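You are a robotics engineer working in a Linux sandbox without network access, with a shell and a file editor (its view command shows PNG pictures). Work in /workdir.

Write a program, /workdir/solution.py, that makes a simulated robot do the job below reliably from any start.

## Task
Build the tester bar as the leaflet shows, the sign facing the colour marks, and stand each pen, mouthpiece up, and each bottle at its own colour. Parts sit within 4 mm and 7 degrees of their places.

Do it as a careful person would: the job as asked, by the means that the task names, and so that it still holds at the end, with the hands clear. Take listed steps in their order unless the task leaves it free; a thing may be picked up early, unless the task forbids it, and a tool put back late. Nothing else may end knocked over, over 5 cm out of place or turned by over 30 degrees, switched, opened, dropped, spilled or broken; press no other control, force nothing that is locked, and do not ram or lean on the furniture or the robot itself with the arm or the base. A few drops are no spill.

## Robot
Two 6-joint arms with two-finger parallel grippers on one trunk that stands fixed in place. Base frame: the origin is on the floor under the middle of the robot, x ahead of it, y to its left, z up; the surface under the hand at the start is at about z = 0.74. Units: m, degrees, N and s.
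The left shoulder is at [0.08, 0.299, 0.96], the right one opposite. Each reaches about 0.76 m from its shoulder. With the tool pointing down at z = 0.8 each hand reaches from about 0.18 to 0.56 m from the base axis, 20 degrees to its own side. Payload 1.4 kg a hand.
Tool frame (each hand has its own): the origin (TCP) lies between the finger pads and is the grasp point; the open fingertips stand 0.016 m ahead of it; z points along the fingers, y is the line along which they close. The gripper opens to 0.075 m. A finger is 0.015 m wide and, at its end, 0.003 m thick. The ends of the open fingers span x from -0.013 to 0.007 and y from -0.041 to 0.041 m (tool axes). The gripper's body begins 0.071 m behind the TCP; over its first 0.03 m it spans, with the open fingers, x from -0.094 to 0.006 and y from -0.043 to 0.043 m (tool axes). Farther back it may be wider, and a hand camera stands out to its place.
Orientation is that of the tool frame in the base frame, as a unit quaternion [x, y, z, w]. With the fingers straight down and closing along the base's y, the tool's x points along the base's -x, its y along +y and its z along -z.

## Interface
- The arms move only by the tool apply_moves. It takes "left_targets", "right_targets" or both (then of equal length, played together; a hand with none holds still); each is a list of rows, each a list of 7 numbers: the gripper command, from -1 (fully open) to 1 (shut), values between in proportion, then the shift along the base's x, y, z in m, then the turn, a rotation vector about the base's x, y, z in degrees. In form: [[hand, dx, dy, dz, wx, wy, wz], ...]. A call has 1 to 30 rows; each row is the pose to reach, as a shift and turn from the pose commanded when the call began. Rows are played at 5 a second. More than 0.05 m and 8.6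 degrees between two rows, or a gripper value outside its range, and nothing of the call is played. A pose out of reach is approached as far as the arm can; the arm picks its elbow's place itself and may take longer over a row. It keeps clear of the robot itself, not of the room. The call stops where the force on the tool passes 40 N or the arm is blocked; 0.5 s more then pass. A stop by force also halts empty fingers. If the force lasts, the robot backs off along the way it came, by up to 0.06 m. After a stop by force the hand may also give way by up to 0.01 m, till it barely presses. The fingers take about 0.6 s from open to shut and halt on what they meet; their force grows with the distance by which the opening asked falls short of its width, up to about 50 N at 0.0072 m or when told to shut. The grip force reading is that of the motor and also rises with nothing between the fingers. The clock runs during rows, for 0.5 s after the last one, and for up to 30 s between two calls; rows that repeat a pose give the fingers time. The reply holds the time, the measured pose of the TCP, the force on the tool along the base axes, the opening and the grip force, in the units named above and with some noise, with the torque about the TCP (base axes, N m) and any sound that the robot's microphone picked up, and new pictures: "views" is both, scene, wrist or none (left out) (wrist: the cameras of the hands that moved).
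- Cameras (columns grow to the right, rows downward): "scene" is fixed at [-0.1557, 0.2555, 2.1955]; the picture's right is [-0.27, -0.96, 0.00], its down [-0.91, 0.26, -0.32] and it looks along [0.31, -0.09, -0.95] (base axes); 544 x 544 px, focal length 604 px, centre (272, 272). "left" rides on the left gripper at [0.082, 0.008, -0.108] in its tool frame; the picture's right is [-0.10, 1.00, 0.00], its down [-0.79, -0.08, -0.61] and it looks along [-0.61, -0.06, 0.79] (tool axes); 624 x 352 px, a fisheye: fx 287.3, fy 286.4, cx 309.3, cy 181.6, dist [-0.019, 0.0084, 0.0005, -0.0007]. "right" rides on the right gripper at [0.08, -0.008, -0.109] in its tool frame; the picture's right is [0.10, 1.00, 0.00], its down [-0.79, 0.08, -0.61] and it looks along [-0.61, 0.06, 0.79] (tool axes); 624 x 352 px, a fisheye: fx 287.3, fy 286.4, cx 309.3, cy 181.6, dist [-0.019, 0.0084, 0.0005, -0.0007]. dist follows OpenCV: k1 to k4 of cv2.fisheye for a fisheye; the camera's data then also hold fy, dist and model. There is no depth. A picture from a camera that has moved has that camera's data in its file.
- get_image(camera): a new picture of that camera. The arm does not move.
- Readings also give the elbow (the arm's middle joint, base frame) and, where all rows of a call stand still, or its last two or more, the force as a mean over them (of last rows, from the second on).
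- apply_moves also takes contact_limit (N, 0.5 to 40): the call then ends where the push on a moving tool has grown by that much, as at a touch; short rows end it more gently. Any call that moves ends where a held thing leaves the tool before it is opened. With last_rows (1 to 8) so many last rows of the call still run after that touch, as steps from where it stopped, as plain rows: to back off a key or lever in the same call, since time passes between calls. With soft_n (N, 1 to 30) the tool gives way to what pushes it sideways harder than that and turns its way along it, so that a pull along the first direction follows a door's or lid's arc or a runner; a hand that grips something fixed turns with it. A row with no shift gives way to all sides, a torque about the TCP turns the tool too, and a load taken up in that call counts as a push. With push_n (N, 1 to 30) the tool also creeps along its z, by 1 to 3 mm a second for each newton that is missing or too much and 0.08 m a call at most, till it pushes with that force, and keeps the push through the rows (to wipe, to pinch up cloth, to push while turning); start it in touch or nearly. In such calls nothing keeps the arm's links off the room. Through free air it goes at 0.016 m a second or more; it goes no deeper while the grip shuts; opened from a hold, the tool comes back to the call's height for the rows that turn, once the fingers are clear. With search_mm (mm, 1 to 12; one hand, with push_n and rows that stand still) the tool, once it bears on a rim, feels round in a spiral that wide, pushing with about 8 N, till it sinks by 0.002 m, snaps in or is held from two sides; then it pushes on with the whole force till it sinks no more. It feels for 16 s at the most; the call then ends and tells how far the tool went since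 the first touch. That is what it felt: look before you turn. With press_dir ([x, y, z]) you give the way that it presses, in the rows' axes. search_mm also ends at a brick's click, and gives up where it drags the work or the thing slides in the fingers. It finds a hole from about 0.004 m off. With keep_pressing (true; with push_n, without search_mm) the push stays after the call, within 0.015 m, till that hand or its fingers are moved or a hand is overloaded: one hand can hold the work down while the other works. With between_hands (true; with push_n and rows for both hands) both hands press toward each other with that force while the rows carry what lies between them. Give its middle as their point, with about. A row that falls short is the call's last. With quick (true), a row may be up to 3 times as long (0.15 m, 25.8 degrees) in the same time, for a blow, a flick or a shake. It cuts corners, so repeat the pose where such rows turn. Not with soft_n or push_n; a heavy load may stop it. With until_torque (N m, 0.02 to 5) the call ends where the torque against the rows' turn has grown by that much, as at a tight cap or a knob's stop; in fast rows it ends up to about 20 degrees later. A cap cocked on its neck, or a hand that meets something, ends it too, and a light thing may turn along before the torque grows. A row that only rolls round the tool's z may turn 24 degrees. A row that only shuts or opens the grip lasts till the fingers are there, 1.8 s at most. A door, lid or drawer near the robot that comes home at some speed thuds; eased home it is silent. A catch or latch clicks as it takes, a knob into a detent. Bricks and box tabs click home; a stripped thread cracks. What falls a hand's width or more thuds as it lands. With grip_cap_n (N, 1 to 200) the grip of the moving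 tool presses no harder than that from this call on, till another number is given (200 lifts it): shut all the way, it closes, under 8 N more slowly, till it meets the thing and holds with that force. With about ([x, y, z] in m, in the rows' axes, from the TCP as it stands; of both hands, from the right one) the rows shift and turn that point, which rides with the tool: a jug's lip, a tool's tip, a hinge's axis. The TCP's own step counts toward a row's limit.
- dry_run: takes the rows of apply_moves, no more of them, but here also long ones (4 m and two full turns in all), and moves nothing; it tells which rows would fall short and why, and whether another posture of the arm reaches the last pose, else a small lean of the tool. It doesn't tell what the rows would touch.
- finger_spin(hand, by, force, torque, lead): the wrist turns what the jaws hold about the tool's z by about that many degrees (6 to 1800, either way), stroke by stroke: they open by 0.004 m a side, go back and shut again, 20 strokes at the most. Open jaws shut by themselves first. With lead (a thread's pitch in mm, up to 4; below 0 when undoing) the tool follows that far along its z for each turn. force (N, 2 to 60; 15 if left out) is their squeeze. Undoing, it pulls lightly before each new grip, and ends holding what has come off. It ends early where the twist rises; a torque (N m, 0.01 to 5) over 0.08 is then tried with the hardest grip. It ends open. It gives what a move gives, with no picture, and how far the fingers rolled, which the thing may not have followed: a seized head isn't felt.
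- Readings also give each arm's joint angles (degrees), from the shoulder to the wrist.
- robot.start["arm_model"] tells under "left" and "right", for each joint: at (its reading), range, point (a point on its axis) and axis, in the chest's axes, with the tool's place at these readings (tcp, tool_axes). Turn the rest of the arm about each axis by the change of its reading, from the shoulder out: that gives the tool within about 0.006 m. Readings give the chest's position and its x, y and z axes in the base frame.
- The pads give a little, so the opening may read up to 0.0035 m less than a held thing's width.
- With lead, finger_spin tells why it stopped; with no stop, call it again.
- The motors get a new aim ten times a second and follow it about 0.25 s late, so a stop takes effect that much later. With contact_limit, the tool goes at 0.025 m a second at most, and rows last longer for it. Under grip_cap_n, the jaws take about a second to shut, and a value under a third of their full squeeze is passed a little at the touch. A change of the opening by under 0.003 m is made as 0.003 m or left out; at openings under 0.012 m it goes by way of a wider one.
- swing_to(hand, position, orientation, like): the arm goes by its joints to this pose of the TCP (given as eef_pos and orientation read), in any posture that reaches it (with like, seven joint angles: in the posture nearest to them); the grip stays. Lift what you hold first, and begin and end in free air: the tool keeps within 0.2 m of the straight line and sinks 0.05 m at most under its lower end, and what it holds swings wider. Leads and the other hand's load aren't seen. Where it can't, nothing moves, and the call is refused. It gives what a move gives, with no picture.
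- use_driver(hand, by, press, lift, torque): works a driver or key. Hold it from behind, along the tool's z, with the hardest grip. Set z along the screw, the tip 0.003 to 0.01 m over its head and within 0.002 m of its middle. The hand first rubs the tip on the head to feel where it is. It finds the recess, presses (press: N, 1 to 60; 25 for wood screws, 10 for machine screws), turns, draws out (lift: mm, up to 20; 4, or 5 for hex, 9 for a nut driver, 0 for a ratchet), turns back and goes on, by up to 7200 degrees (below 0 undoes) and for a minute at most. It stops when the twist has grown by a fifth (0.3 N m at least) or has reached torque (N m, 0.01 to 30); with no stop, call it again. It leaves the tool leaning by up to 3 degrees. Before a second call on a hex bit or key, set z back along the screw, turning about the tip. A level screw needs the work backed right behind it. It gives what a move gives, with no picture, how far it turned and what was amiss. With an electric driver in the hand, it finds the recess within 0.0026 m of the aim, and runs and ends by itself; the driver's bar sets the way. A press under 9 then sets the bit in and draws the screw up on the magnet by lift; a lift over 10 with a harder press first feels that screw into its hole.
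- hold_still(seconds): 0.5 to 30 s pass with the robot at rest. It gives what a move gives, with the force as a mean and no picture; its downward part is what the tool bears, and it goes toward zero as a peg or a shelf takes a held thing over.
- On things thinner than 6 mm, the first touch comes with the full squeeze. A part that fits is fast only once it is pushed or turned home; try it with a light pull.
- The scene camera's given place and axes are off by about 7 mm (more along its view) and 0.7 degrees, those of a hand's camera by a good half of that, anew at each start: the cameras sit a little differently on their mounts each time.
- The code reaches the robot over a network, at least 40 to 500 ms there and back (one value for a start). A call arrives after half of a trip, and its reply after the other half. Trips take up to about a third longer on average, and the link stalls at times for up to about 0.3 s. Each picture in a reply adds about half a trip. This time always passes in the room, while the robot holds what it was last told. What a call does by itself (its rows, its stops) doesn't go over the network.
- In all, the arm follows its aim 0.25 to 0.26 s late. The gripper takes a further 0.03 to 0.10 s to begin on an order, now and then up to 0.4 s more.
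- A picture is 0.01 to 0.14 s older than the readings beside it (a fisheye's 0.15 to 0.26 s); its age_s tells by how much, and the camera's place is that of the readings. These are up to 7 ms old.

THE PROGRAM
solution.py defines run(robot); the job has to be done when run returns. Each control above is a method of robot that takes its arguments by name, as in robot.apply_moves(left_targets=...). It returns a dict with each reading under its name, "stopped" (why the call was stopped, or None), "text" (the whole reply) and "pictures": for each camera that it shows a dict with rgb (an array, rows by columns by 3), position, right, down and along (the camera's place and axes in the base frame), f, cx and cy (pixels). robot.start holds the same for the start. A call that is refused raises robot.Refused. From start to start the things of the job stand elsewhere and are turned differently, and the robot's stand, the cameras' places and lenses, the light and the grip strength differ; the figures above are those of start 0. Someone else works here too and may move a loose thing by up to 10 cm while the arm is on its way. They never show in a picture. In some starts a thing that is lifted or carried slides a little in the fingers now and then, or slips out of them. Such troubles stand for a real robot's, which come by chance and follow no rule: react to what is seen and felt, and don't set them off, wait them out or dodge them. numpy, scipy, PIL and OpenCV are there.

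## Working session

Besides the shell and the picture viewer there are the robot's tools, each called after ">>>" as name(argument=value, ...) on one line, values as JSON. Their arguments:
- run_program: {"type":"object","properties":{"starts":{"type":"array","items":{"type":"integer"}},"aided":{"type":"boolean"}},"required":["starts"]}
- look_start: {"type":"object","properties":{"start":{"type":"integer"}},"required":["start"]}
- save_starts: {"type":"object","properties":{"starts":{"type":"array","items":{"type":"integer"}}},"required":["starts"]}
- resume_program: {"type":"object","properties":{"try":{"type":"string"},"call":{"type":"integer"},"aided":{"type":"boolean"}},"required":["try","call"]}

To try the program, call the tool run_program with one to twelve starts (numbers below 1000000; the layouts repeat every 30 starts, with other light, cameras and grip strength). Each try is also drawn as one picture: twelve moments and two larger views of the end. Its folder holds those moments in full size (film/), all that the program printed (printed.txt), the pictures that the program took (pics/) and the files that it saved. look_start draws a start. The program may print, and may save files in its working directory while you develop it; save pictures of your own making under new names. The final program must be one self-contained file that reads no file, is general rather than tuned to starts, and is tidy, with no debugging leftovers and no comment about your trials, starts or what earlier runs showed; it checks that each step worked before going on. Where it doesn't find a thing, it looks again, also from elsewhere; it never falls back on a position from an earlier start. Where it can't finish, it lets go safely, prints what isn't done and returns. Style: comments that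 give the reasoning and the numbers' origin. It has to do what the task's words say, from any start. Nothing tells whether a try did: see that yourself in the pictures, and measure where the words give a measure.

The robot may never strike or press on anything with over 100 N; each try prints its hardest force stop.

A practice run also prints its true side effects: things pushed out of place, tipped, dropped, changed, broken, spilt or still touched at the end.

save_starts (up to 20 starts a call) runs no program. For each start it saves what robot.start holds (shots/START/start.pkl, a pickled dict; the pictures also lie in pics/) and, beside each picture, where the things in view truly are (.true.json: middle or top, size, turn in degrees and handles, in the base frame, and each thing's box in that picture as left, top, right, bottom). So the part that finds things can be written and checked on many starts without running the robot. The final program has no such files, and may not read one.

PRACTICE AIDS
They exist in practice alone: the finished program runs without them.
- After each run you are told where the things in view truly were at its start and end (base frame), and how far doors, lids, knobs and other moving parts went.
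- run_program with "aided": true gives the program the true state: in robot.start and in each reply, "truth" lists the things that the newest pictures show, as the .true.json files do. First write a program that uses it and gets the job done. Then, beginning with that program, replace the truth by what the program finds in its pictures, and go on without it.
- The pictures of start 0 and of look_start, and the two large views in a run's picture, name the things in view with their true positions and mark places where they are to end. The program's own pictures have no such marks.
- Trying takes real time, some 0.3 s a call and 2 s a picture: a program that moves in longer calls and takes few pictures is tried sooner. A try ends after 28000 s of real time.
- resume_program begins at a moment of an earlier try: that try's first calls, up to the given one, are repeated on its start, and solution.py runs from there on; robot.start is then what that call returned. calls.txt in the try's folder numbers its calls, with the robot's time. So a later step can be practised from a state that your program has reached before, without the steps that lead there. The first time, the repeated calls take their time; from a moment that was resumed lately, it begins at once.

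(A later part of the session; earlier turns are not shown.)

```bash
cd /workdir && cat src/30_vision.py
```

```text
# ---------------------------------------------------------------- pictures

def sample(image, pixels):
    """Bilinear look-up of any number of pixel positions."""
    points = pixels.reshape(-1, 2).astype(np.float32)
    grid = np.vstack([points, np.zeros((1024 - len(points) % 1024, 2), np.float32)]).reshape(-1, 1024, 2)
    values = cv2.remap(image, grid, None, cv2.INTER_LINEAR).reshape(-1, *image.shape[2:])
    return values[:len(points)].reshape(*pixels.shape[:-1], *image.shape[2:])


def tones(rgb):
    """Log brightness and two log colour ratios: gain and cast only add a constant to each.

    Shade changes brightness far more than hue, so the ratios count for more."""
    mix = np.array([[0.3, 0.3, 0.3], [1.4, -1.4, 0.0], [0.5, 0.5, -1.0]], np.float32)
    return np.log(np.asarray(rgb, np.float32) + 15) @ mix.T


class Picture:
    """One picture, with its lens and the node of the camera that took it."""

    def __init__(self, data, camera):
        self.camera, self.rgb = camera, np.asarray(data["rgb"])
        self.focal = np.array([data["f"], data.get("fy", data["f"])])
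        self.middle, self.dist = np.array([data["cx"], data["cy"]]), data.get("dist")
        self.smooth = cv2.GaussianBlur(self.rgb.astype(np.float32), (0, 0), 0.7)  # takes the grain off
        self.usable = np.zeros(self.rgb.shape[:2], np.float32)
        self.usable[3:-3, 3:-3] = 1
        if self.dist is not None:  # the fisheye's image circle ends some 305 px from its middle
            rows, columns = np.indices(self.usable.shape)
            self.usable[np.hypot(columns - self.middle[0], rows - self.middle[1]) > 1.03 * self.focal[0]] = 0

    def stretch(self, angle):
        return 1 + angle ** 2 * np.polyval(self.dist[::-1], angle ** 2)

    def project(self, points):
        """Pixels of points that are given in the camera's frame."""
        if self.dist is None:
            return points[..., :2] / np.maximum(points[..., 2:], MM) * self.focal + self.middle
        across = np.hypot(points[..., 0], points[..., 1]) + 1e-12
        angle = np.arctan2(across, points[..., 2])
        return points[..., :2] * (angle * self.stretch(angle) / across)[..., None] * self.focal + self.middle

    def pixels(self, points):
        return self.project(apply(inverse(self.camera.world), points))

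    def rays(self, pixels):
        """Directions of the pixels' rays in the base frame."""
        xy = (pixels - self.middle) / self.focal
        rays = unit(np.c_[xy, np.ones(len(xy))])
        if self.dist is not None:
            angle = radius = np.linalg.norm(xy, axis=1)
            for _ in range(4):
                angle = radius / self.stretch(angle)
            rays = np.c_[unit(xy) * np.sin(angle)[:, None], np.cos(angle)]
        return rays @ self.camera.world[:3, :3].T


def camera_pose(data):
    u, _, v = np.linalg.svd(np.array([data["right"], data["down"], data["along"]]).T)
    return pose(u @ v, data["position"])


# ---------------------------------------------------------------- what the program believes

def frame_twists(T):
    """Shifts along and turns about a frame's axes, as columns of velocity at the origin and spin."""
    x, y, z = T[:3, 3]
    twists = np.zeros((6, 6))
    twists[:3, :3] = twists[3:, 3:] = T[:3, :3]
    twists[:3, 3:] = np.array([[0, -z, y], [z, 0, -x], [-y, x, 0]]) @ T[:3, :3]
    return twists


class Node:
    """A frame that hangs on a parent frame, with or without a shape."""

    def __init__(self, name, parent=None, local=np.eye(4), solids=()):
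        self.name, self.parent, self.local, self.solids = name, parent, local, list(solids)
        self.slots = None  # where its six unknowns sit in the filter, if it has any
        self.colour, self.lost = None, False
        if solids:
            self.corners = np.vstack([s.corners for s in solids])
            self.centre = (self.corners.min(0) + self.corners.max(0)) / 2
            self.radius = np.linalg.norm(self.corners - self.centre, axis=1).max()
            self.samples = np.vstack([s.samples for s in solids])
            self.hull = Solid(self.corners / MM, None, edges=False)

    @property
    def world(self):
        return self.local if self.parent is None else self.parent.world @ self.local

    def skin(self):
        return skin([self.hull], 9)

    def lineage(self):
        return [self] + (self.parent.lineage() if self.parent else [])

    def twists(self):
        """How each unknown moves the frame."""
        return frame_twists(self.world)

    def get(self):
        return self.local

    def put(self, saved, step):
        self.local = saved if step is None else saved @ nudge(step)

    def paint(self, name, role=0):
        self.colour = name
        for solid in self.solids:
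            if solid.role == role:
                solid.colour = COLOURS[name]


class Joints(Node):
    """The tool's frame: the joints' readings plus an unknown lasting offset and an unknown play."""

    def __init__(self, side):
        self.side, self.readings, self.errors = side, np.zeros(6), np.zeros(12)
        super().__init__(side + " tool")

    @property
    def offsets(self):
        return (self.errors[:6] + self.errors[6:]) / DEG

    @property
    def angles(self):
        return self.readings + self.offsets

    def read(self, readings):
        self.readings = readings
        self.local = forward(self.side, self.angles)

    def twists(self):
        return np.tile(joint_twists(self.side, self.angles), 2)

    def get(self):
        return self.errors

    def put(self, saved, step):
        self.errors = saved if step is None else saved + step
        self.read(self.readings)


def spread(mm, degrees):
    return np.r_[np.broadcast_to(mm, 3) * MM, np.broadcast_to(degrees, 3) * DEG]


def cast(bodies, origin, rays):
    """For each ray the distance, the body's index (or -1) and the shaded colour of its first hit."""
    depth, owner = np.full(len(rays), np.inf), np.full(len(rays), -1)
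    colour = np.tile(np.array(TABLE, float), (len(rays), 1))

    def through(directions, centre, radius):
        return directions @ centre >= np.sqrt(max(centre @ centre - radius ** 2, 0)) - 1e9 * (centre @ centre < radius ** 2)

    for index, body in enumerate(bodies):
        T = body.world
        near = np.flatnonzero(through(rays, apply(T, body.centre) - origin, body.radius))
        start, directions = apply(inverse(T), origin), rays[near] @ T[:3, :3]
        for solid in body.solids if len(near) else ():
            inside = through(directions, solid.centre - start, solid.radius)
            slope = directions[inside] @ solid.normals.T + 1e-12
            crossing = (solid.offsets - solid.normals @ start) / slope
            entries = np.where(slope < 0, crossing, -np.inf)
            entry, which = entries.max(1), near[inside]
            hit = (entry > 0) & (entry < np.where(slope > 0, crossing, np.inf).min(1)) & (entry < depth[which])
            upward = solid.normals[entries[hit].argmax(1)] @ T[2, :3]
            depth[which[hit]], owner[which[hit]] = entry[hit], index
            colour[which[hit]] = np.outer(0.8 + 0.2 * upward, solid.colour)  # the light comes from above
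            if solid.glossy:  # Schlick's rule for the share that a smooth face mirrors
                mirrored = (1 + slope[hit, entries[hit].argmax(1), None]) ** 5
                colour[which[hit]] += mirrored * (TABLE - colour[which[hit]])
    return depth, owner, colour


class Edges:
    """The points of the bodies' edges that a picture should show, and the contrast to expect there."""

    def __init__(self, picture, bodies, wanted):
        eye, parts = picture.camera.world[:3, 3], []
        for index, body in enumerate(bodies):
            if body not in wanted or not len(body.samples):
                continue
            T = body.world
            point, step, one, other = body.samples.transpose(1, 0, 2)
            toward = unit(apply(inverse(T), eye) - point)
            facing = np.sort([np.sum(one * toward, 1), np.sum(other * toward, 1)], 0)
            # Outlines and sharp creases count, but not the far edge of a face so aslant that it mirrors the room.
            keep = np.where(np.sum(one * other, 1) < 0.5, facing[1] > 0.2, (facing[0] <= 0) & (facing[1] > 0))
            pixel = picture.pixels(apply(T, point))
            along = picture.pixels(apply(T, point + step)) - pixel
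            # Thin them out evenly to one in 4 px, as nearer ones would tell the same.
            keep &= np.arange(len(point)) * 0.618034 % 1 < np.linalg.norm(along, axis=1) / 4
            keep &= sample(picture.usable, pixel) > 0.99
            parts.append(np.c_[np.full(keep.sum(), index), point[keep], apply(T, point[keep]), pixel[keep], unit(along[keep])])
        data = np.vstack([np.zeros((0, 11))] + parts)
        pixel, along = data[:, 7:9], data[:, 9:11]
        across = along[:, ::-1] * [-1, 1]
        # Rays on the edge and to both sides of it tell whether it is hidden and what borders it.
        rays = picture.rays(np.vstack([pixel + k * across for k in (0, -1.3, 1.3, -4, 4)]))
        depth, owner, colour = (a.reshape(5, len(data), *a.shape[1:]) for a in cast(bodies, eye, rays))
        distance = np.linalg.norm(data[:, 4:7] - eye, axis=1)
        contrast = colour[2] - colour[1]
        keep = (depth[0] > distance - 0.7 * MM) & (np.linalg.norm(contrast, axis=1) > 22)
        keep &= ~((owner[1:] != data[:, 0]) & (depth[1:] < distance - 12 * MM)).any(0)  # too near a nearer outline
        self.bodies, self.owner, self.points = bodies, data[keep, 0].astype(int), data[keep, 1:4]
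        self.along, self.across, self.contrast = along[keep], across[keep], unit(contrast[keep])

    def world(self):
        poses = np.array([body.world for body in self.bodies])[self.owner]
        return np.einsum("nij,nj->ni", poses[:, :3, :3], self.points) + poses[:, :3, 3]

    def measure(self, picture, reach):
        """Where the picture shows each point's edge, up to reach px across it, and whether it does."""
        pixel = picture.pixels(self.world())
        steps = np.arange(-reach - 1, reach + 1.01, 0.5)
        line = pixel[:, None] + steps[:, None] * self.across[:, None]
        profile = sum(sample(picture.smooth, line + k * self.along[:, None]) for k in (-1, 0, 1)) / 3
        slope = profile[:, 2:] - profile[:, :-2]
        strength = np.linalg.norm(slope, axis=2)
        fitting = np.einsum("nsc,nc->ns", slope, self.contrast) > 0.1 * strength
        # Grain makes slopes of up to about 3 levels a pixel; beyond 20, more is no surer.
        middle = strength[:, 1:-1]
        peaks = (middle >= strength[:, 2:]) & (middle > strength[:, :-2]) & (middle > 3.5) & fitting[:, 1:-1]
        merit = peaks * np.minimum(middle, 20) * np.exp(-(steps[2:-2] / reach) ** 2)
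        best, rows = merit.argmax(1), np.arange(len(pixel))
        before, at, after = (strength[rows, best + k] for k in range(3))
        offset = steps[best + 2] + 0.25 * (before - after) / np.minimum(before - 2 * at + after, -1e-6)
        return pixel + offset[:, None] * self.across, merit.max(1) > 0


class Template:
    """How some bodies and a rim round them should look in a picture: points with their tones."""

    def __init__(self, picture, family, others=(), rays=350):
        eye = picture.camera.world[:3, 3]
        corners = np.vstack([apply(body.world, body.corners) for body in family])
        pixels = picture.pixels(corners)
        low, high = np.clip([pixels.min(0), pixels.max(0)], -60, np.add(picture.usable.shape[::-1], 60))
        area = min(ConvexHull(pixels, qhull_options="QJ").volume, np.prod(high - low))
        self.step = step = max(0.8, np.sqrt(area / rays))
        grid = np.stack(np.meshgrid(*[np.arange(a - 4 * step, b + 4 * step, step) for a, b in zip(low, high)]), -1)
        directions = picture.rays(grid.reshape(-1, 2))
        depth, owner, colour = cast([*family, *others], eye, directions)
        own = (owner >= 0) & (owner < len(family))
        keep = cv2.dilate(own.reshape(grid.shape[:2]).astype(np.uint8), np.ones((7, 7))).ravel() > 0
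        depth = np.where(own, depth, np.median(depth[own]) if own.any() else 1)
        self.picture, self.points = picture, (eye + directions * depth[:, None])[keep]
        self.tones = cv2.GaussianBlur(tones(colour).reshape(*grid.shape[:2], 3), (0, 0), 0.6).reshape(-1, 3)[keep]

    def scores(self, image, usable, shifts, spins=None):
        """For each small move of the bodies, the share of their contrast that the picture bears out."""
        if not len(self.points):
            return np.zeros(len(shifts))
        view = inverse(self.picture.camera.world)
        points = apply(view, self.points).astype(np.float32)
        if spins is not None:
            middle = points.mean(0)
            turns = Rotation.from_rotvec(spins @ view[:3, :3].T).as_matrix().astype(np.float32)
            points = (points - middle) @ turns.transpose(0, 2, 1) + middle
        where = self.picture.project(points + (shifts @ view[:3, :3].T).astype(np.float32)[:, None])
        seen, weight = sample(image, where), sample(usable, where)
        total = weight.sum(1) + 1e-6
        weighted = seen * weight[..., None]
        seen_mean, own_mean = weighted.sum(1) / total[:, None], weight @ self.tones / total[:, None]
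        both = weighted.reshape(len(seen), -1) @ self.tones.ravel() / total - np.sum(seen_mean * own_mean, 1)
        seen_power = np.einsum("mnc,mnc->m", weighted, seen) / total - np.sum(seen_mean ** 2, 1)
        own_power = weight @ np.sum(self.tones ** 2, 1) / total - np.sum(own_mean ** 2, 1)
        in_view = np.minimum(1, weight.mean(1) / 0.5)  # half of the thing is enough to know it by
        return 2 * both / (seen_power + own_power + 1e-3) * in_view


def uncovered(picture, bodies):
    """Mask of the usable pixels that none of these bodies covers."""
    height, width = picture.usable.shape
    pixels = np.stack(np.meshgrid(np.arange(1.5, width, 4), np.arange(1.5, height, 4)), -1)
    _, owner, _ = cast(bodies, picture.camera.world[:3, 3], picture.rays(pixels.reshape(-1, 2)))
    free = (owner < 0).astype(np.float32).reshape(pixels.shape[:2])
    return picture.usable * cv2.resize(free, (width, height), interpolation=cv2.INTER_NEAREST)


def tint(picture, bodies, body, role):
    """How many pixels show a body's coloured patches, and their median tones."""
    patches = [solid for solid in body.solids if solid.role == role]
    corners = picture.pixels(apply(body.world, np.vstack([solid.corners for solid in patches])))
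    pixels = np.stack(np.meshgrid(*np.linspace(corners.min(0), corners.max(0), 24).T), -1).reshape(-1, 2)
    colour = patches[0].colour
    for solid in patches:
        solid.colour = (0, 0, 0)  # black marks the patch's pixels in the rendering
    shown = ~cast(bodies, picture.camera.world[:3, 3], picture.rays(pixels))[2].any(1)
    for solid in patches:
        solid.colour = colour
    shown &= sample(picture.usable, pixels) > 0.99
    area = shown.mean() * np.ptp(corners, axis=0).prod()
    return area, np.median(tones(sample(picture.smooth, pixels[shown])), 0) if shown.any() else None


def name_colours(tints):
    """The colours' names for five tints; as each occurs once, their common cast can be taken off."""
    known = tones(list(COLOURS.values()))
    cost = np.linalg.norm((tints - np.mean(tints, 0))[:, None] - (known - known.mean(0)), axis=2)
    return [list(COLOURS)[k] for k in linear_sum_assignment(cost ** 2)[1]]


SHOWN = 0.55  # a thing in its place shows 0.7 or more of its edges; by chance some 0.3 are met


class Belief:
    """All frames with one joint covariance: an iterated Kalman filter fed by edges in pictures.

    The same picture thus places the things and calibrates the arm and the camera's mount."""

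    def __init__(self):
        self.nodes, self.covariance = [], np.zeros((0, 0))
        self.random = np.random.default_rng(0)

    def add(self, node, sigma=None):
        self.nodes.append(node)
        if sigma is not None:
            node.slots = len(self.covariance) + np.arange(len(sigma))
            self.covariance = np.pad(self.covariance, (0, len(sigma)))
            self.forget(node.slots, sigma)
        return node

    def forget(self, slots, sigma):
        self.covariance[slots, :] = self.covariance[:, slots] = 0
        self.covariance[slots, slots] = np.square(sigma)

    def loosen(self, node, sigma, frame=None):
        """Allow for an unseen move of a node, along its own axes or those of another frame."""
        moves = np.linalg.solve(node.twists(), frame_twists(node.world if frame is None else frame)) * sigma
        self.covariance[np.ix_(node.slots, node.slots)] += moves @ moves.T

    def hang(self, node, parent, world, sigma):
        """Put a node at a new place, on a new parent."""
        node.parent, node.local = parent, inverse(parent.world) @ world
        self.forget(node.slots, sigma)

    def fade(self, slots, keep, sigma):
        """Let some unknowns become independent of their past, in part."""
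        self.covariance[slots, :] *= keep[:, None]
        self.covariance[:, slots] *= keep
        self.covariance[slots, slots] += (1 - keep ** 2) * sigma ** 2

    def twists(self, node, other):
        """How the unknowns move one node as seen from another."""
        H = np.zeros((6, len(self.covariance)))
        for sign, frames in ((1, node.lineage()), (-1, other.lineage())):
            for frame in frames:
                if frame.slots is not None:
                    H[:, frame.slots] += sign * frame.twists()
        return H

    def bodies(self):
        """The things whose places are known, and the hands."""
        return [node for node in self.nodes if node.solids and not any(n.lost for n in node.lineage())]

    def family(self, root):
        """A thing and all that hangs on it."""
        return [root] + [node for node in self.nodes if node.solids and root in node.lineage()[1:] and not node.lost]

    def save(self):
        return {node: node.get() for node in self.nodes if node.slots is not None}

    def restore(self, saved, step=None):
        for node, value in saved.items():
            node.put(value, None if step is None else step[node.slots])

    def jacobian(self, picture, edges):
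        """The edge points' pixels, and how the unknowns move them across their edges."""
        points = edges.world()
        pixel = picture.pixels(points)
        gradient = np.stack([np.sum((picture.pixels(points + 1e-5 * e) - pixel) * edges.across, 1) / 1e-5
                             for e in np.eye(3)], 1)
        wrench = np.c_[gradient, np.cross(points, gradient)]
        J = np.zeros((len(points), len(self.covariance)))
        for index in np.unique(edges.owner):
            own = edges.owner == index
            J[own] = wrench[own] @ self.twists(edges.bodies[index], picture.camera)
        return pixel, J

    def fit(self, picture, wanted, step=None):
        """Try fitting bodies to a picture's edges, beginning with a step of the unknowns.

        Returns the share of edges that the picture shows (of each body, and of all under None),
        and the step and covariance that accept would take."""
        bodies, saved = self.bodies(), self.save()
        step, covariance = np.zeros(len(self.covariance)) if step is None else step, self.covariance
        self.restore(saved, step)
        shares = dict.fromkeys([None, *wanted], 0.0)
        for reaches in ((5, 3), (2,), (1.5,)):
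            edges = Edges(picture, bodies, wanted)
            if len(edges.owner) < 12:
                break
            for reach in reaches:
                targets, found = edges.measure(picture, reach)
                for _ in range(2):
                    # Neighbouring points share their errors, so each counts as if it were 1 px unsure,
                    # and misses of more than a third of the reach count for little.
                    pixel, J = self.jacobian(picture, edges)
                    miss = np.sum((targets - pixel) * edges.across, 1)
                    weight = found / (1 + (3 * miss / reach) ** 2)
                    information = J.T @ (J * weight[:, None])
                    covariance = np.linalg.solve(np.eye(len(step)) + self.covariance @ information, self.covariance)
                    step = covariance @ (J.T @ (weight * (miss + J @ step)))
                    self.restore(saved, step)
            close = found & (np.abs(np.sum((targets - picture.pixels(edges.world())) * edges.across, 1)) < 1)
            shares[None] = close.mean()
            for body in wanted:
                own = edges.owner == bodies.index(body)
                shares[body] = close[own].mean() if own.sum() >= 12 else np.nan
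            wanted = [body for body in wanted if shares[body] >= SHOWN - 0.15]
            if not wanted:
                break
        self.restore(saved)
        return shares, step, (covariance + covariance.T) / 2

    def accept(self, step, covariance):
        self.restore(self.save(), step)
        self.covariance = covariance

    def align(self, picture, root, hands):
        """The step of the unknowns, within their uncertainty, that best lines a thing up with a picture.

        Edges are only found within 5 px; this cross-entropy search over tones closes larger gaps."""
        family = self.family(root)
        others = [body for body in self.bodies() if body not in family + hands]
        template = Template(picture, family, others, 600)
        if not len(template.points):
            return None
        usable = uncovered(picture, [body for body in hands if body not in family])
        middle = template.points.mean(0)
        H = frame_twists(shift(*-middle)) @ self.twists(root, picture.camera)
        variance, axes = np.linalg.eigh(H @ self.covariance @ H.T)
        sigma = np.sqrt(np.maximum(variance, 1e-12))
        mean, scatter, image = np.zeros(6), 2 * np.eye(6), tones(picture.smooth)
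        per_metre = picture.focal[0] / np.linalg.norm(middle - picture.camera.world[:3, 3])
        for count in (800, 300, 200, 200, 150, 150, 150):
            draws = self.random.multivariate_normal(mean, scatter, count)
            moves = (draws * sigma) @ axes.T
            blur = np.clip(0.2 * per_metre * moves[:, :3].std(0).max(), 0.5 * template.step, 2 * template.step)
            scores = template.scores(cv2.GaussianBlur(image, (0, 0), blur), usable, moves[:, :3], moves[:, 3:])
            best = draws[np.argsort(0.002 * np.sum(draws ** 2, 1) - scores)[:20]]
            mean, scatter = best[:10].mean(0), 0.9 * np.cov(best.T) + 0.15 * scatter
        return self.covariance @ H.T @ axes @ (mean / sigma)

    def search(self, picture, root, middle, reach, yaws, count=1):
        """The places within reach of middle where the picture looks most like a thing on the table.

        Returns (score, pose) pairs, best first."""
        kept, family = root.local, self.family(root)
        start = flat(*root.world[:2, 3], 0, root.world[2, 3])
        size = np.ptp(np.vstack([apply(inverse(root.world) @ body.world, body.corners) for body in family]), axis=0)
        distance = np.linalg.norm(np.r_[middle, TABLE_Z] - picture.camera.world[:3, 3])
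        pixel = distance / picture.focal[0]
        grid = np.clip(np.sort(size)[1] / 7, 1.3 * pixel, 12 * MM)
        rays = 330 if root.name == "leaflet" else 120  # its print has the more detail
        usable = uncovered(picture, [body for body in self.bodies() if body not in family])
        # A template holds as long as the line of sight changes by no more than some 7 degrees.
        counts = np.ceil(np.array(reach) / (0.12 * distance)).astype(int)
        half = reach / counts
        tiles = itertools.product(*[m + h * np.arange(1 - n, n, 2) for m, h, n in zip(middle, half, counts)])

        def scan(image, centre, yaw, half, grid, rays):
            world = shift(*centre - start[:2, 3]) @ start @ turn("z", yaw)
            root.local = inverse(root.parent.world) @ world
            moves = np.array([(x, y, 0) for x in np.arange(-half[0], half[0] + grid / 2, grid)
                              for y in np.arange(-half[1], half[1] + grid / 2, grid)])
            scores = Template(picture, family, rays=rays).scores(image, usable, moves)
            return scores.max(), shift(*moves[scores.argmax()]) @ world, yaw

        fine = tones(picture.smooth)
        coarse = cv2.GaussianBlur(fine, (0, 0), 0.4 * grid / pixel)
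        found = [scan(coarse, np.array(tile), yaw, half, grid, rays) for tile in tiles for yaw in yaws]
        turns = np.linspace(-0.5, 0.5, 5) * (yaws[1] - yaws[0]) if len(yaws) > 1 else [0]
        results = [max((scan(fine, world[:2, 3], yaw + k, (grid, grid), grid / 4, 3.3 * rays) for k in turns),
                       key=lambda result: result[0])[:2]
                   for _, world, yaw in sorted(found, key=lambda result: -result[0])[:count + 4]]
        root.local = kept
        return sorted(results, key=lambda result: -result[0])[:count]
```

```bash
cd /workdir && cat src/35_bench.py src/40_arm.py src/45_rig.py
```

```text
# ---------------------------------------------------------------- the things on the table

MATCH = 0.45  # a thing's template scores 0.55 or more on the thing, and below 0.4 on the rest of the room


def on_table(mm, degrees):
    """Uncertainty of a thing that stands on the table."""
    return spread((mm, mm, 0.1), (0.03, 0.03, degrees))


class Bench(Belief):
    """The job's things. Those that stand on the table are roots; the parts hang on their stands."""

    def __init__(self):
        super().__init__()
        # The scene camera's error (7 mm, and 0.7 degrees over 1.4 m) shifts all that it sees alike.
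        # So the camera and the things hang on one frame, and a closer look at one corrects them all.
        self.table = self.add(Node("table", None, shift(0.4, 0.1, TABLE_Z)), spread((20, 20, 0.5), (0, 0, 1)))
        self.roots = []
        self.leaflet = self.root("leaflet", leaflet_shape())
        self.base = self.root("base", base_shape(), BASE_HEIGHT)
        # The stands' holes are 12 mm deep or more and leave the parts a play of some 2 degrees.
        stand = self.root("panel block", block_shape(120, 76, 18))
        self.panels = [self.part("side panel", stand, (x, 0, 6), panel_shape(), spread((0.5, 0.5, 0.1), (0.2, 1.2, 0.3)))
                       for x in (-30, 30)]
        stand = self.root("shelf rest", rest_shape())
        self.shelf = self.part("shelf", stand, (0, 0, 14), shelf_shape(), on_table(1.5, 1))
        stand = self.root("sign block", block_shape(120, 50, 18))
        self.sign = self.part("sign", stand, (0, 0, 6), sign_shape(), spread((1, 0.5, 0.1), (2, 0.1, 0.3)))
        stand = self.root("pen block", block_shape(220, 48, 27))
        self.pens = [self.part("pen", stand, (45 * k, 0, 6), pen_shape(), spread((0.5, 0.5, 0.1), (1, 1, 0)))
                     for k in range(-2, 3)]
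        self.bottles = [self.root("bottle", bottle_shape(colour)) for colour in COLOURS.values()]
        for bottle, name in zip(self.bottles, COLOURS):
            bottle.colour = name

    def root(self, name, solids, height=0.0):
        node = self.add(Node(name, self.table, turn("z", -90) @ shift(z=height * MM), solids), on_table(0, 0))
        node.lost = True
        self.roots.append(node)
        return node

    def part(self, name, stand, place, solids, sigma):
        return self.add(Node(name, stand, shift(*np.array(place) * MM), solids), sigma)

    def stand(self, root, world, mm, degrees):
        self.hang(root, self.table, world, on_table(mm, 0 if root.name == "bottle" else degrees))
        root.lost = False

    def sweep(self, picture, middle, reach, turned):
        """Search a picture for the lost things, the large ones first, as they hide false matches.

        The stands are sought facing the robot, or turned by up to so many degrees."""
        for root in self.roots:
            if root.lost and root not in self.bottles:
                most = 180 if root is self.base else turned
                score, world = self.search(picture, root, middle, reach, np.arange(-most, most + 1, 12) - 90)[0]
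                DEBUG(root.name, round(float(score), 2), end='; ')
                if score > MATCH or root is self.leaflet:
                    self.stand(root, world, 5, 2.5)
        # Brown and red are alike, so the colours go to the places in the way that suits all best.
        lost = [bottle for bottle in self.bottles if bottle.lost]
        places, scores = [], np.zeros((len(lost), 4 * len(lost)))
        for k, bottle in enumerate(lost):
            for score, world in self.search(picture, bottle, middle, reach, [0], 4):
                same = [apart(world, place)[0] < BOTTLE_RADIUS * MM for place in places] + [True]
                places += [world] * (same.index(True) == len(places))
                scores[k, same.index(True)] = max(scores[k, same.index(True)], score)
        for k, place in zip(*linear_sum_assignment(-scores)):
            DEBUG(lost[k].colour, round(float(scores[k, place]), 2), end='; ')
            if scores[k, place] > MATCH:
                self.stand(lost[k], places[place], 5, 0)

    def measure_table(self, picture):
        """Take the table's extent as the hull of the things on it and of the even colour round them."""
        feet = np.vstack([apply(root.world, root.corners) for root in self.roots if not root.lost])
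        grid = np.stack(np.meshgrid(np.arange(0.1, 0.62, 0.01), np.arange(-0.6, 0.8, 0.01), [TABLE_Z]), -1)[:, :, 0]
        self.edges = ConvexHull(feet[:, :2]).equations
        among, seen = self.over_table(grid[..., :2]) > 0, tones(sample(picture.smooth, picture.pixels(grid)))
        alike = (np.abs(seen - np.median(seen[among], 0)) < (0.4, 0.07, 0.07)).all(-1)
        _, patches = cv2.connectedComponents(cv2.morphologyEx(alike.astype(np.uint8), cv2.MORPH_OPEN, np.ones((3, 3))))
        top = np.isin(patches, patches[among]) & (patches > 0)
        self.edges = ConvexHull(np.vstack([feet, grid[top]])[:, :2]).equations

    def over_table(self, points):
        """How far points lie inside the table's edge."""
        return -(points @ self.edges[:, :2].T + self.edges[:, 2]).max(-1)


# ---------------------------------------------------------------- one arm

# Both were measured: the first by pressing on the table, the second in steps of 0.1 degrees.
STIFFNESS = np.array([80, 80, 80, 10, 10, 10]) * DEG  # N m per degree
FRICTION = np.array([0.15, 0.72, 0.5, 0.35, 0.25, 0.27])  # degrees by which a moving joint trails its aim
OFFSET, PLAY = 1.5 * DEG, 0.15 * DEG  # of each joint against its reading: lasting, and from posture to posture
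FULL_OPENING = 0.075

# Spheres round the links: the joint's index, the middle in its frame, the radius.
LINKS = ([(1, (0, 0, z), 0.05) for z in (0.09, 0.18, 0.264)]
         + [(2, (x, 0, 0.06), 0.045) for x in (0.0, 0.06, 0.12, 0.18, 0.245)]
         + [(3, (x, 0, z), 0.038) for x, z in ((0, -0.04), (0.07, -0.074))]
         + [(6, (x, 0, z), 0.018) for x, z in ((0.01, -0.115), (0.035, -0.115), (0.06, -0.115), (0.082, -0.113))])
PALM_SKIN, FINGER_SKIN = skin(palm_shape(), 14), skin(finger_shape(1), 7)


class Arm:
    """Moves one arm to true poses, in spite of the offsets, sag and friction of its joints."""

    def __init__(self, rig, side):
        self.rig, self.side, bench, start = rig, side, rig.bench, rig.robot.start
        self.joints = bench.add(Joints(side), np.repeat([OFFSET, PLAY], 6))
        self.palm = bench.add(Node("palm", self.joints, solids=palm_shape()))
        self.fingers = {sign: bench.add(Node("finger", self.palm, solids=finger_shape(sign))) for sign in (-1, 1)}
        self.held = self.plan = self.origin = None
        self.read(start)
        mount = inverse(self.tool) @ camera_pose(start["pictures"][side])
        self.camera = bench.add(Node("camera", self.joints, mount), spread(4, 0.5))
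        self.aim, self.grip = self.joints.readings, FULL_OPENING
        self.sag = np.zeros(6)

    @property
    def tool(self):
        return self.joints.world

    @property
    def load(self):
        """Points on the held part, in the tool's frame."""
        return self.held and apply(self.held.local, self.held.skin)

    def read(self, reply):
        # The angles come rounded to 0.1 degrees; the tool's position tells some of the lost digits.
        q = np.delete(reply[self.side + "_joint angles"], 2)
        position = forward(self.side, q)[:3, 3]
        J = tool_jacobian(self.side, q, position)[:3] * DEG
        q += J.T @ np.linalg.solve(J @ J.T + (0.1 * MM / 0.03) ** 2 * np.eye(3), reply[self.side + "_eef_pos"] - position)
        keep = np.exp(-np.abs(q - self.joints.readings) / 6)  # the play is another after some degrees
        self.rig.bench.fade(self.joints.slots[6:], keep, PLAY)
        self.joints.errors = self.joints.errors * np.r_[np.ones(6), keep]
        self.joints.read(q)
        self.width = reply[self.side + "_grip_width"]
        for sign, finger in self.fingers.items():
            finger.local = shift(y=sign * self.width / 2)

    def solve(self, T):
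        return solve_joints(self.side, T)

    def spheres(self, q, opening, load=None):
        """Middles and radii that cover the arm in a posture, with the points of a load."""
        frames = link_frames(self.side, q)
        finger = FINGER_SKIN + [0, opening / 2, 0]
        points = np.vstack([PALM_SKIN, finger, finger * [1, -1, 1]] + ([] if load is None else [load]))
        return (np.vstack([[apply(frames[k], middle) for k, middle, _ in LINKS], apply(frames[6], points)]),
                np.r_[[radius for _, _, radius in LINKS], np.zeros(len(points))])

    def send(self, aims, pace=1.0, rest=1, **options):
        """Play a line of joint aims."""
        poses = []
        for a, b in zip([self.aim, *aims], aims):
            # At full pace a row is half as long as the longest allowed.
            distance, angle = apart(forward(self.side, a), forward(self.side, b))
            rows = int(max(distance / 0.025, angle / 5, np.abs(b - a).max() / 5) / pace) + 1
            poses += [a + (b - a) * (k + 1) / rows for k in range(rows)]
        poses += [poses[-1]] * rest
        for chunk in np.array_split(poses, (len(poses) + 29) // 30):
            origin = forward(self.side, self.aim)
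            rows = [[1 - 2 * self.grip / FULL_OPENING, *(T[:3, 3] - origin[:3, 3]), *rotation_vector(T @ inverse(origin)) / DEG]
                    for T in (forward(self.side, q) for q in chunk)]
            reply = self.rig.call("apply_moves", **{self.side + "_targets": np.array(rows).tolist()}, **options)
            self.aim = chunk[-1]
            if reply["stopped"]:
                # Rows count from the last command, which is now unknown; a swing to the present pose renews it.
                self.aim = self.joints.readings
                self.rig.call("swing_to", hand=self.side, position=list(reply[self.side + "_eef_pos"]),
                              orientation=list(reply[self.side + "_orientation"]), like=list(reply[self.side + "_joint angles"]))
                raise Trouble(f"the {self.side} arm stopped: {reply['stopped']}")

    def follow(self, postures, pace=1.0):
        """Go through true postures in free air. Each joint's aim leads by its sag and its friction."""
        aims, aim, at = [], self.aim, self.joints.readings
        for posture in postures:
            wanted = posture - self.joints.offsets
            moves = np.abs(wanted - at) > 0.05
            aim = np.where(moves, wanted + self.sag + np.sign(wanted - at) * FRICTION, aim)
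            at = np.where(moves, wanted, at)
            aims.append(aim)
        self.send(aims, pace)
        self.sag += 0.35 * np.clip(at - self.joints.readings, -0.8, 0.8)  # a part only, as joints stick and slip

    def line(self, T, pace=0.4):
        """Take the tool straight to a pose."""
        distance, angle = apart(self.tool, T)
        steps = int(max(distance / 0.012, angle / 4)) + 1
        postures = self.solve(np.array([blend(self.tool, T, (k + 1) / steps) for k in range(steps)]))
        if joint_room(postures[-1]) < -4:
            raise Trouble("a pose is out of reach")
        self.follow(postures, pace)

    def creep(self, points, goals):
        """Bring points of the tool a short way to their goals by the stiff joints, which make the smaller jumps."""
        q, here = self.joints.angles, apply(self.tool, points)
        weights = np.array([1, 1, 1, 0, 0, 1 if np.ptp(points, axis=0).max() > 0.03 else 0])
        J = np.vstack([tool_jacobian(self.side, q, point)[:3] for point in here]) * DEG * weights
        self.follow([q + np.linalg.solve(J.T @ J + (0.2 * MM) ** 2 * np.eye(6), J.T @ (goals - here).ravel())], 0.25)

    def settle(self, T, points=np.zeros((1, 3)), tolerance=1.5 * MM):
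        """Go to a pose and bring points of the tool as near to their places as the sticking joints allow."""
        for _ in range(6):
            distance, angle = apart(self.tool, T)
            if distance > 8 * MM or angle > 1:
                self.line(T)
            elif np.linalg.norm((apply(T, points) - apply(self.tool, points)) * (1, 1, 0.6), axis=1).max() > tolerance:
                self.creep(points, apply(T, points))
            else:
                break

    def press(self, steps, point, pace=0.25):
        """Go through pairs of a tool pose and a force that a point of the tool is to exert there.

        The wrist is eight times softer than the arm, so each joint's aim leads by its own share."""
        aims, last = [], self.joints.angles
        for T, force in steps:
            q = self.solve(T)
            lead = tool_jacobian(self.side, q, apply(T, point))[:3].T @ force / STIFFNESS
            aims.append(q - self.joints.offsets + self.sag + lead + FRICTION * np.tanh((q - last + lead / 2) / 0.2))
            last = q
        self.send(aims, pace)

    def relax(self):
        """Stop pressing on whatever the hand touches."""
        self.send([self.joints.readings + self.sag])

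        self.grip = opening
        self.send([self.aim], rest=0)


# ---------------------------------------------------------------- the robot as a whole

BODY = [box((-400, 160), span(0, 470), (600, 895), DARK), box((-400, 60), span(0, 90), (600, 1800), DARK)]  # plate, mast
ROOMY = 25 * MM  # clearance on the way: twice what the arm strays from its line
SURE = 0.72  # with so many of its edges shown, a thing is not sought elsewhere
GAZE = 23  # the camera sees best just past the fingertips, on a line that leans so far from the tool's z


class Rig:
    """Both arms, their cameras and what they have seen."""

    def __init__(self, robot):
        self.robot, self.bench = robot, Bench()
        self.arms = [Arm(self, side) for side in SIDES]
        self.hands = [body for arm in self.arms for body in self.bench.family(arm.palm)]
        table = self.bench.table
        self.overhead = Node("camera", table, inverse(table.world) @ camera_pose(robot.start["pictures"]["scene"]))

    def call(self, name, **arguments):
        try:
            reply = getattr(self.robot, name)(**arguments)
        except self.robot.Refused as refusal:
            raise Trouble(f"the robot refused a move: {refusal}") from refusal
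        for arm in self.arms:
            arm.read(reply)
        return reply

    def other(self, arm):
        return self.arms[1 - self.arms.index(arm)]

    # ------------------------------------------------------------ room to move

    def obstacles(self, ignore=()):
        """The things on the table, each as its middle, its radius, its inverse pose and its hull."""
        return [(apply(body.world, body.centre), body.radius, inverse(body.world), body.hull)
                for body in self.bench.bodies() if self.bench.table in body.lineage() and body not in ignore]

    def clearance(self, arm, q, opening, obstacles, load=None, floor=TABLE_Z):
        """Distance, up to 60 mm, of an arm in a posture from the obstacles, the robot's body and the table."""
        points, radii = arm.spheres(q, opening, load)
        least = min([0.06, (points[:, 2] - radii).min() - floor]
                    + [(solid.distance(points[1:]) - radii[1:]).min() - 8 * MM for solid in BODY])
        for centre, radius, view, hull in obstacles:
            near = np.sum((points - centre) ** 2, 1) < (radius + least + radii) ** 2
            if near.any():
                least = min(least, (hull.distance(apply(view, points[near])) - radii[near]).min())
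        return least

    def gap(self, arm, q, other_q):
        """Distance between one arm in a posture and the other arm in its own."""
        (a, ra), (b, rb) = (one.spheres(posture, one.grip, one.load) for one, posture in ((arm, q), (self.other(arm), other_q)))
        some_a, some_b = ((r > 0) | (np.arange(len(r)) % 8 == 0) for r in (ra, rb))
        return (cdist(a[some_a], b[some_b]) - ra[some_a, None] - rb[some_b]).min() - 12 * MM

    def route(self, arm, goal):
        """The first of ever higher ways to a posture that is roomy, else the roomiest: (clearance, postures)."""
        def raised(q, height, radius):
            T = forward(arm.side, q)
            out = np.r_[T[:2, 3] - shoulder(arm.side)[:2], 0]
            T[:3, 3] += [0, 0, max(height - T[2, 3], 0)] - out * max(1 - radius / np.linalg.norm(out), 0)
            return np.clip(arm.solve(T), JOINT_MIN + 4, JOINT_MAX - 4)

        def room(q):
            return min(self.clearance(arm, q, arm.grip, obstacles, arm.load), self.gap(arm, q, other))

        start, obstacles, other = arm.joints.angles, self.obstacles(), self.other(arm).joints.angles
        ends, ways = [(forward(arm.side, q)[:3, 3], room(q)) for q in (start, goal)], []
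        for lift in (None, (0.88, 0.6), (0.93, 0.55), (0.98, 0.5), (0.98, 0.4), (1.03, 0.42), (1.08, 0.35), (1.05, 0.27)):
            way = [start, goal] if lift is None else [start, raised(start, *lift), raised(goal, *lift), goal]
            spare = 1.0
            for a, b in zip(way, way[1:]):
                for q in np.linspace(a, b, int(np.abs((b - a) * [1, 1, 1, 0.6, 0.6, 0.3]).sum() / 3.5) + 2)[1:]:
                    # Near its ends a way cannot have much more room than the ends have.
                    here = forward(arm.side, q)[:3, 3]
                    need = min([ROOMY] + [0.8 * end - 2 * MM + 0.15 * np.linalg.norm(here - at) for at, end in ends])
                    spare = min(spare, room(q) - need)
            ways.append((spare, way[1:]))
            if spare >= 0:
                break
        return max(ways, key=lambda way: way[0])

    def travel(self, arm, goal):
        """Go to a posture on a clear way; the other arm makes room if it has to."""
        spare, way = self.route(arm, goal)
        other = self.other(arm)
        if (spare < 0 or self.gap(arm, goal, other.joints.angles) < ROOMY) and not other.held:
            self.park(other)
            spare, way = self.route(arm, goal)
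        if spare < -0.5 * ROOMY:
            raise Trouble(f"the {arm.side} arm finds no clear way")
        arm.follow(way)

    def park(self, arm, outward=15):
        """Draw an arm in, above all things, and turn it outward."""
        yaw = SIDES[arm.side] * outward
        goal = arm.solve(hand(apply(flat(*shoulder(arm.side)[:2], yaw), (0.24, 0, 1.02)), yaw, 10))
        if np.abs(goal - arm.joints.angles).max() > 5:
            arm.follow(self.route(arm, goal)[1])

    def viewpoints(self, arm, target, distance, toward=None, busy=()):
        """Postures from which the hand's camera sees a point, best first.

        Best is at that distance and along that heading. The other arm may be in any busy posture."""
        own, options = heading(arm.side, target), []
        toward = own if toward is None else toward
        for yaw, down, far in itertools.product(own + np.arange(-75, 76, 15), (25, 38, 50, 65), (1, 1.2, 1.5, 2)):
            T = hand((0, 0, 0), yaw, 90 - down - GAZE)
            eye = apply(flat(*target[:2], yaw, target[2]) @ turn("y", down), (-far * distance, 0, 0))
            T[:3, 3] = eye - apply(T, arm.camera.local[:3, 3])
            q = arm.solve(T)
            options.append((strain(q) + 2.5 * (far - 1) + (wrap(yaw - toward) / 45) ** 2 + ((down - 48) / 25) ** 2, q, eye))
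        obstacles = self.obstacles()
        screens = [body for body in self.bench.bodies() if arm.joints not in body.lineage()]
        for cost, q, eye in sorted(options, key=lambda option: option[0]):
            if (cost < np.inf and self.clearance(arm, q, arm.grip, obstacles, arm.load) > 1.5 * ROOMY
                    and all(self.gap(arm, q, posture) > 1.5 * ROOMY for posture in busy)
                    and cast(screens, eye, unit(target - eye)[None])[0][0] > np.linalg.norm(target - eye) - 0.05):
                yield q

    # ------------------------------------------------------------ seeing

    def picture(self, arm=None):
        """A new picture of a hand's camera or, with no arm, of the scene camera."""
        name = arm.side if arm else "scene"
        return Picture(self.robot.get_image(camera=name)["pictures"][name], arm.camera if arm else self.overhead)

    def locate(self, picture, root, slack=None, frame=None):
        """Fit a thing, with all that hangs on it, to a picture. Returns the share of its edges that it shows.

        It is tried where it is believed to be and, unless that fits well, moved within some slack."""
        bench = self.bench
        family = bench.family(root)
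        best = bench.fit(picture, family)
        if best[0][None] < 0.9:
            tight = bench.covariance.copy()
            if slack is not None:
                bench.loosen(root, slack, frame)
            step = bench.align(picture, root, self.hands)
            moved = best if step is None else bench.fit(picture, family, step)
            best = moved if moved[0][None] > best[0][None] + 0.04 else best
            bench.covariance = tight
        if best[0][None] >= SHOWN:
            bench.accept(*best[1:])
        self.shares = best[0]
        return best[0][None]

    def in_view(self, picture, root):
        """Whether a picture should show enough of a thing's edges to place it by."""
        return len(Edges(picture, self.bench.bodies(), self.bench.family(root)).owner) >= 30

    def find(self, picture, root):
        """Place a thing that stands on the table, even if someone has moved it. Returns whether that worked."""
        bench, round_ = self.bench, root.name == "bottle"
        bench.loosen(root, on_table(0.5, 0 if round_ else 0.2))
        for part in bench.family(root)[1:]:  # parts rattle in their holes
            bench.loosen(part, spread((0.2, 0.2, 0.05), (0.2, 0.2, 0.05)))
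        share = self.locate(picture, root, on_table(8, 0 if round_ else 4))
        if share >= SURE:
            return True
        saved, covariance = bench.save(), bench.covariance.copy()
        yaws = yaw_of(root.world) + (np.zeros(1) if round_ else np.arange(-48, 49, 12))
        for score, world in bench.search(picture, root, root.world[:2, 3], (0.115, 0.115), yaws, 2):
            bench.stand(root, world, 5, 2.5)
            if score > MATCH and self.locate(picture, root) > max(share + 0.08, SHOWN):
                return True
            bench.restore(saved)
            bench.covariance = covariance.copy()
        return share >= SHOWN

    def look_at(self, root, arm, picture=None, aside=0):
        """Place a thing with a hand's camera: from where it is and, failing that, from elsewhere."""
        if picture and self.find(picture, root):
            return picture
        family = self.bench.family(root)
        target = np.mean([apply(body.world, body.centre) for body in family], 0)
        for turn_ in (0, 40, -40):
            for q in itertools.islice(self.viewpoints(arm, target, 0.27, heading(arm.side, target) + aside + turn_), 1):
                self.travel(arm, q)
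                picture = self.picture(arm)
                if self.find(picture, root):
                    return picture
        root.lost = True
        raise Trouble(f"the {root.name} is not where it was")
```

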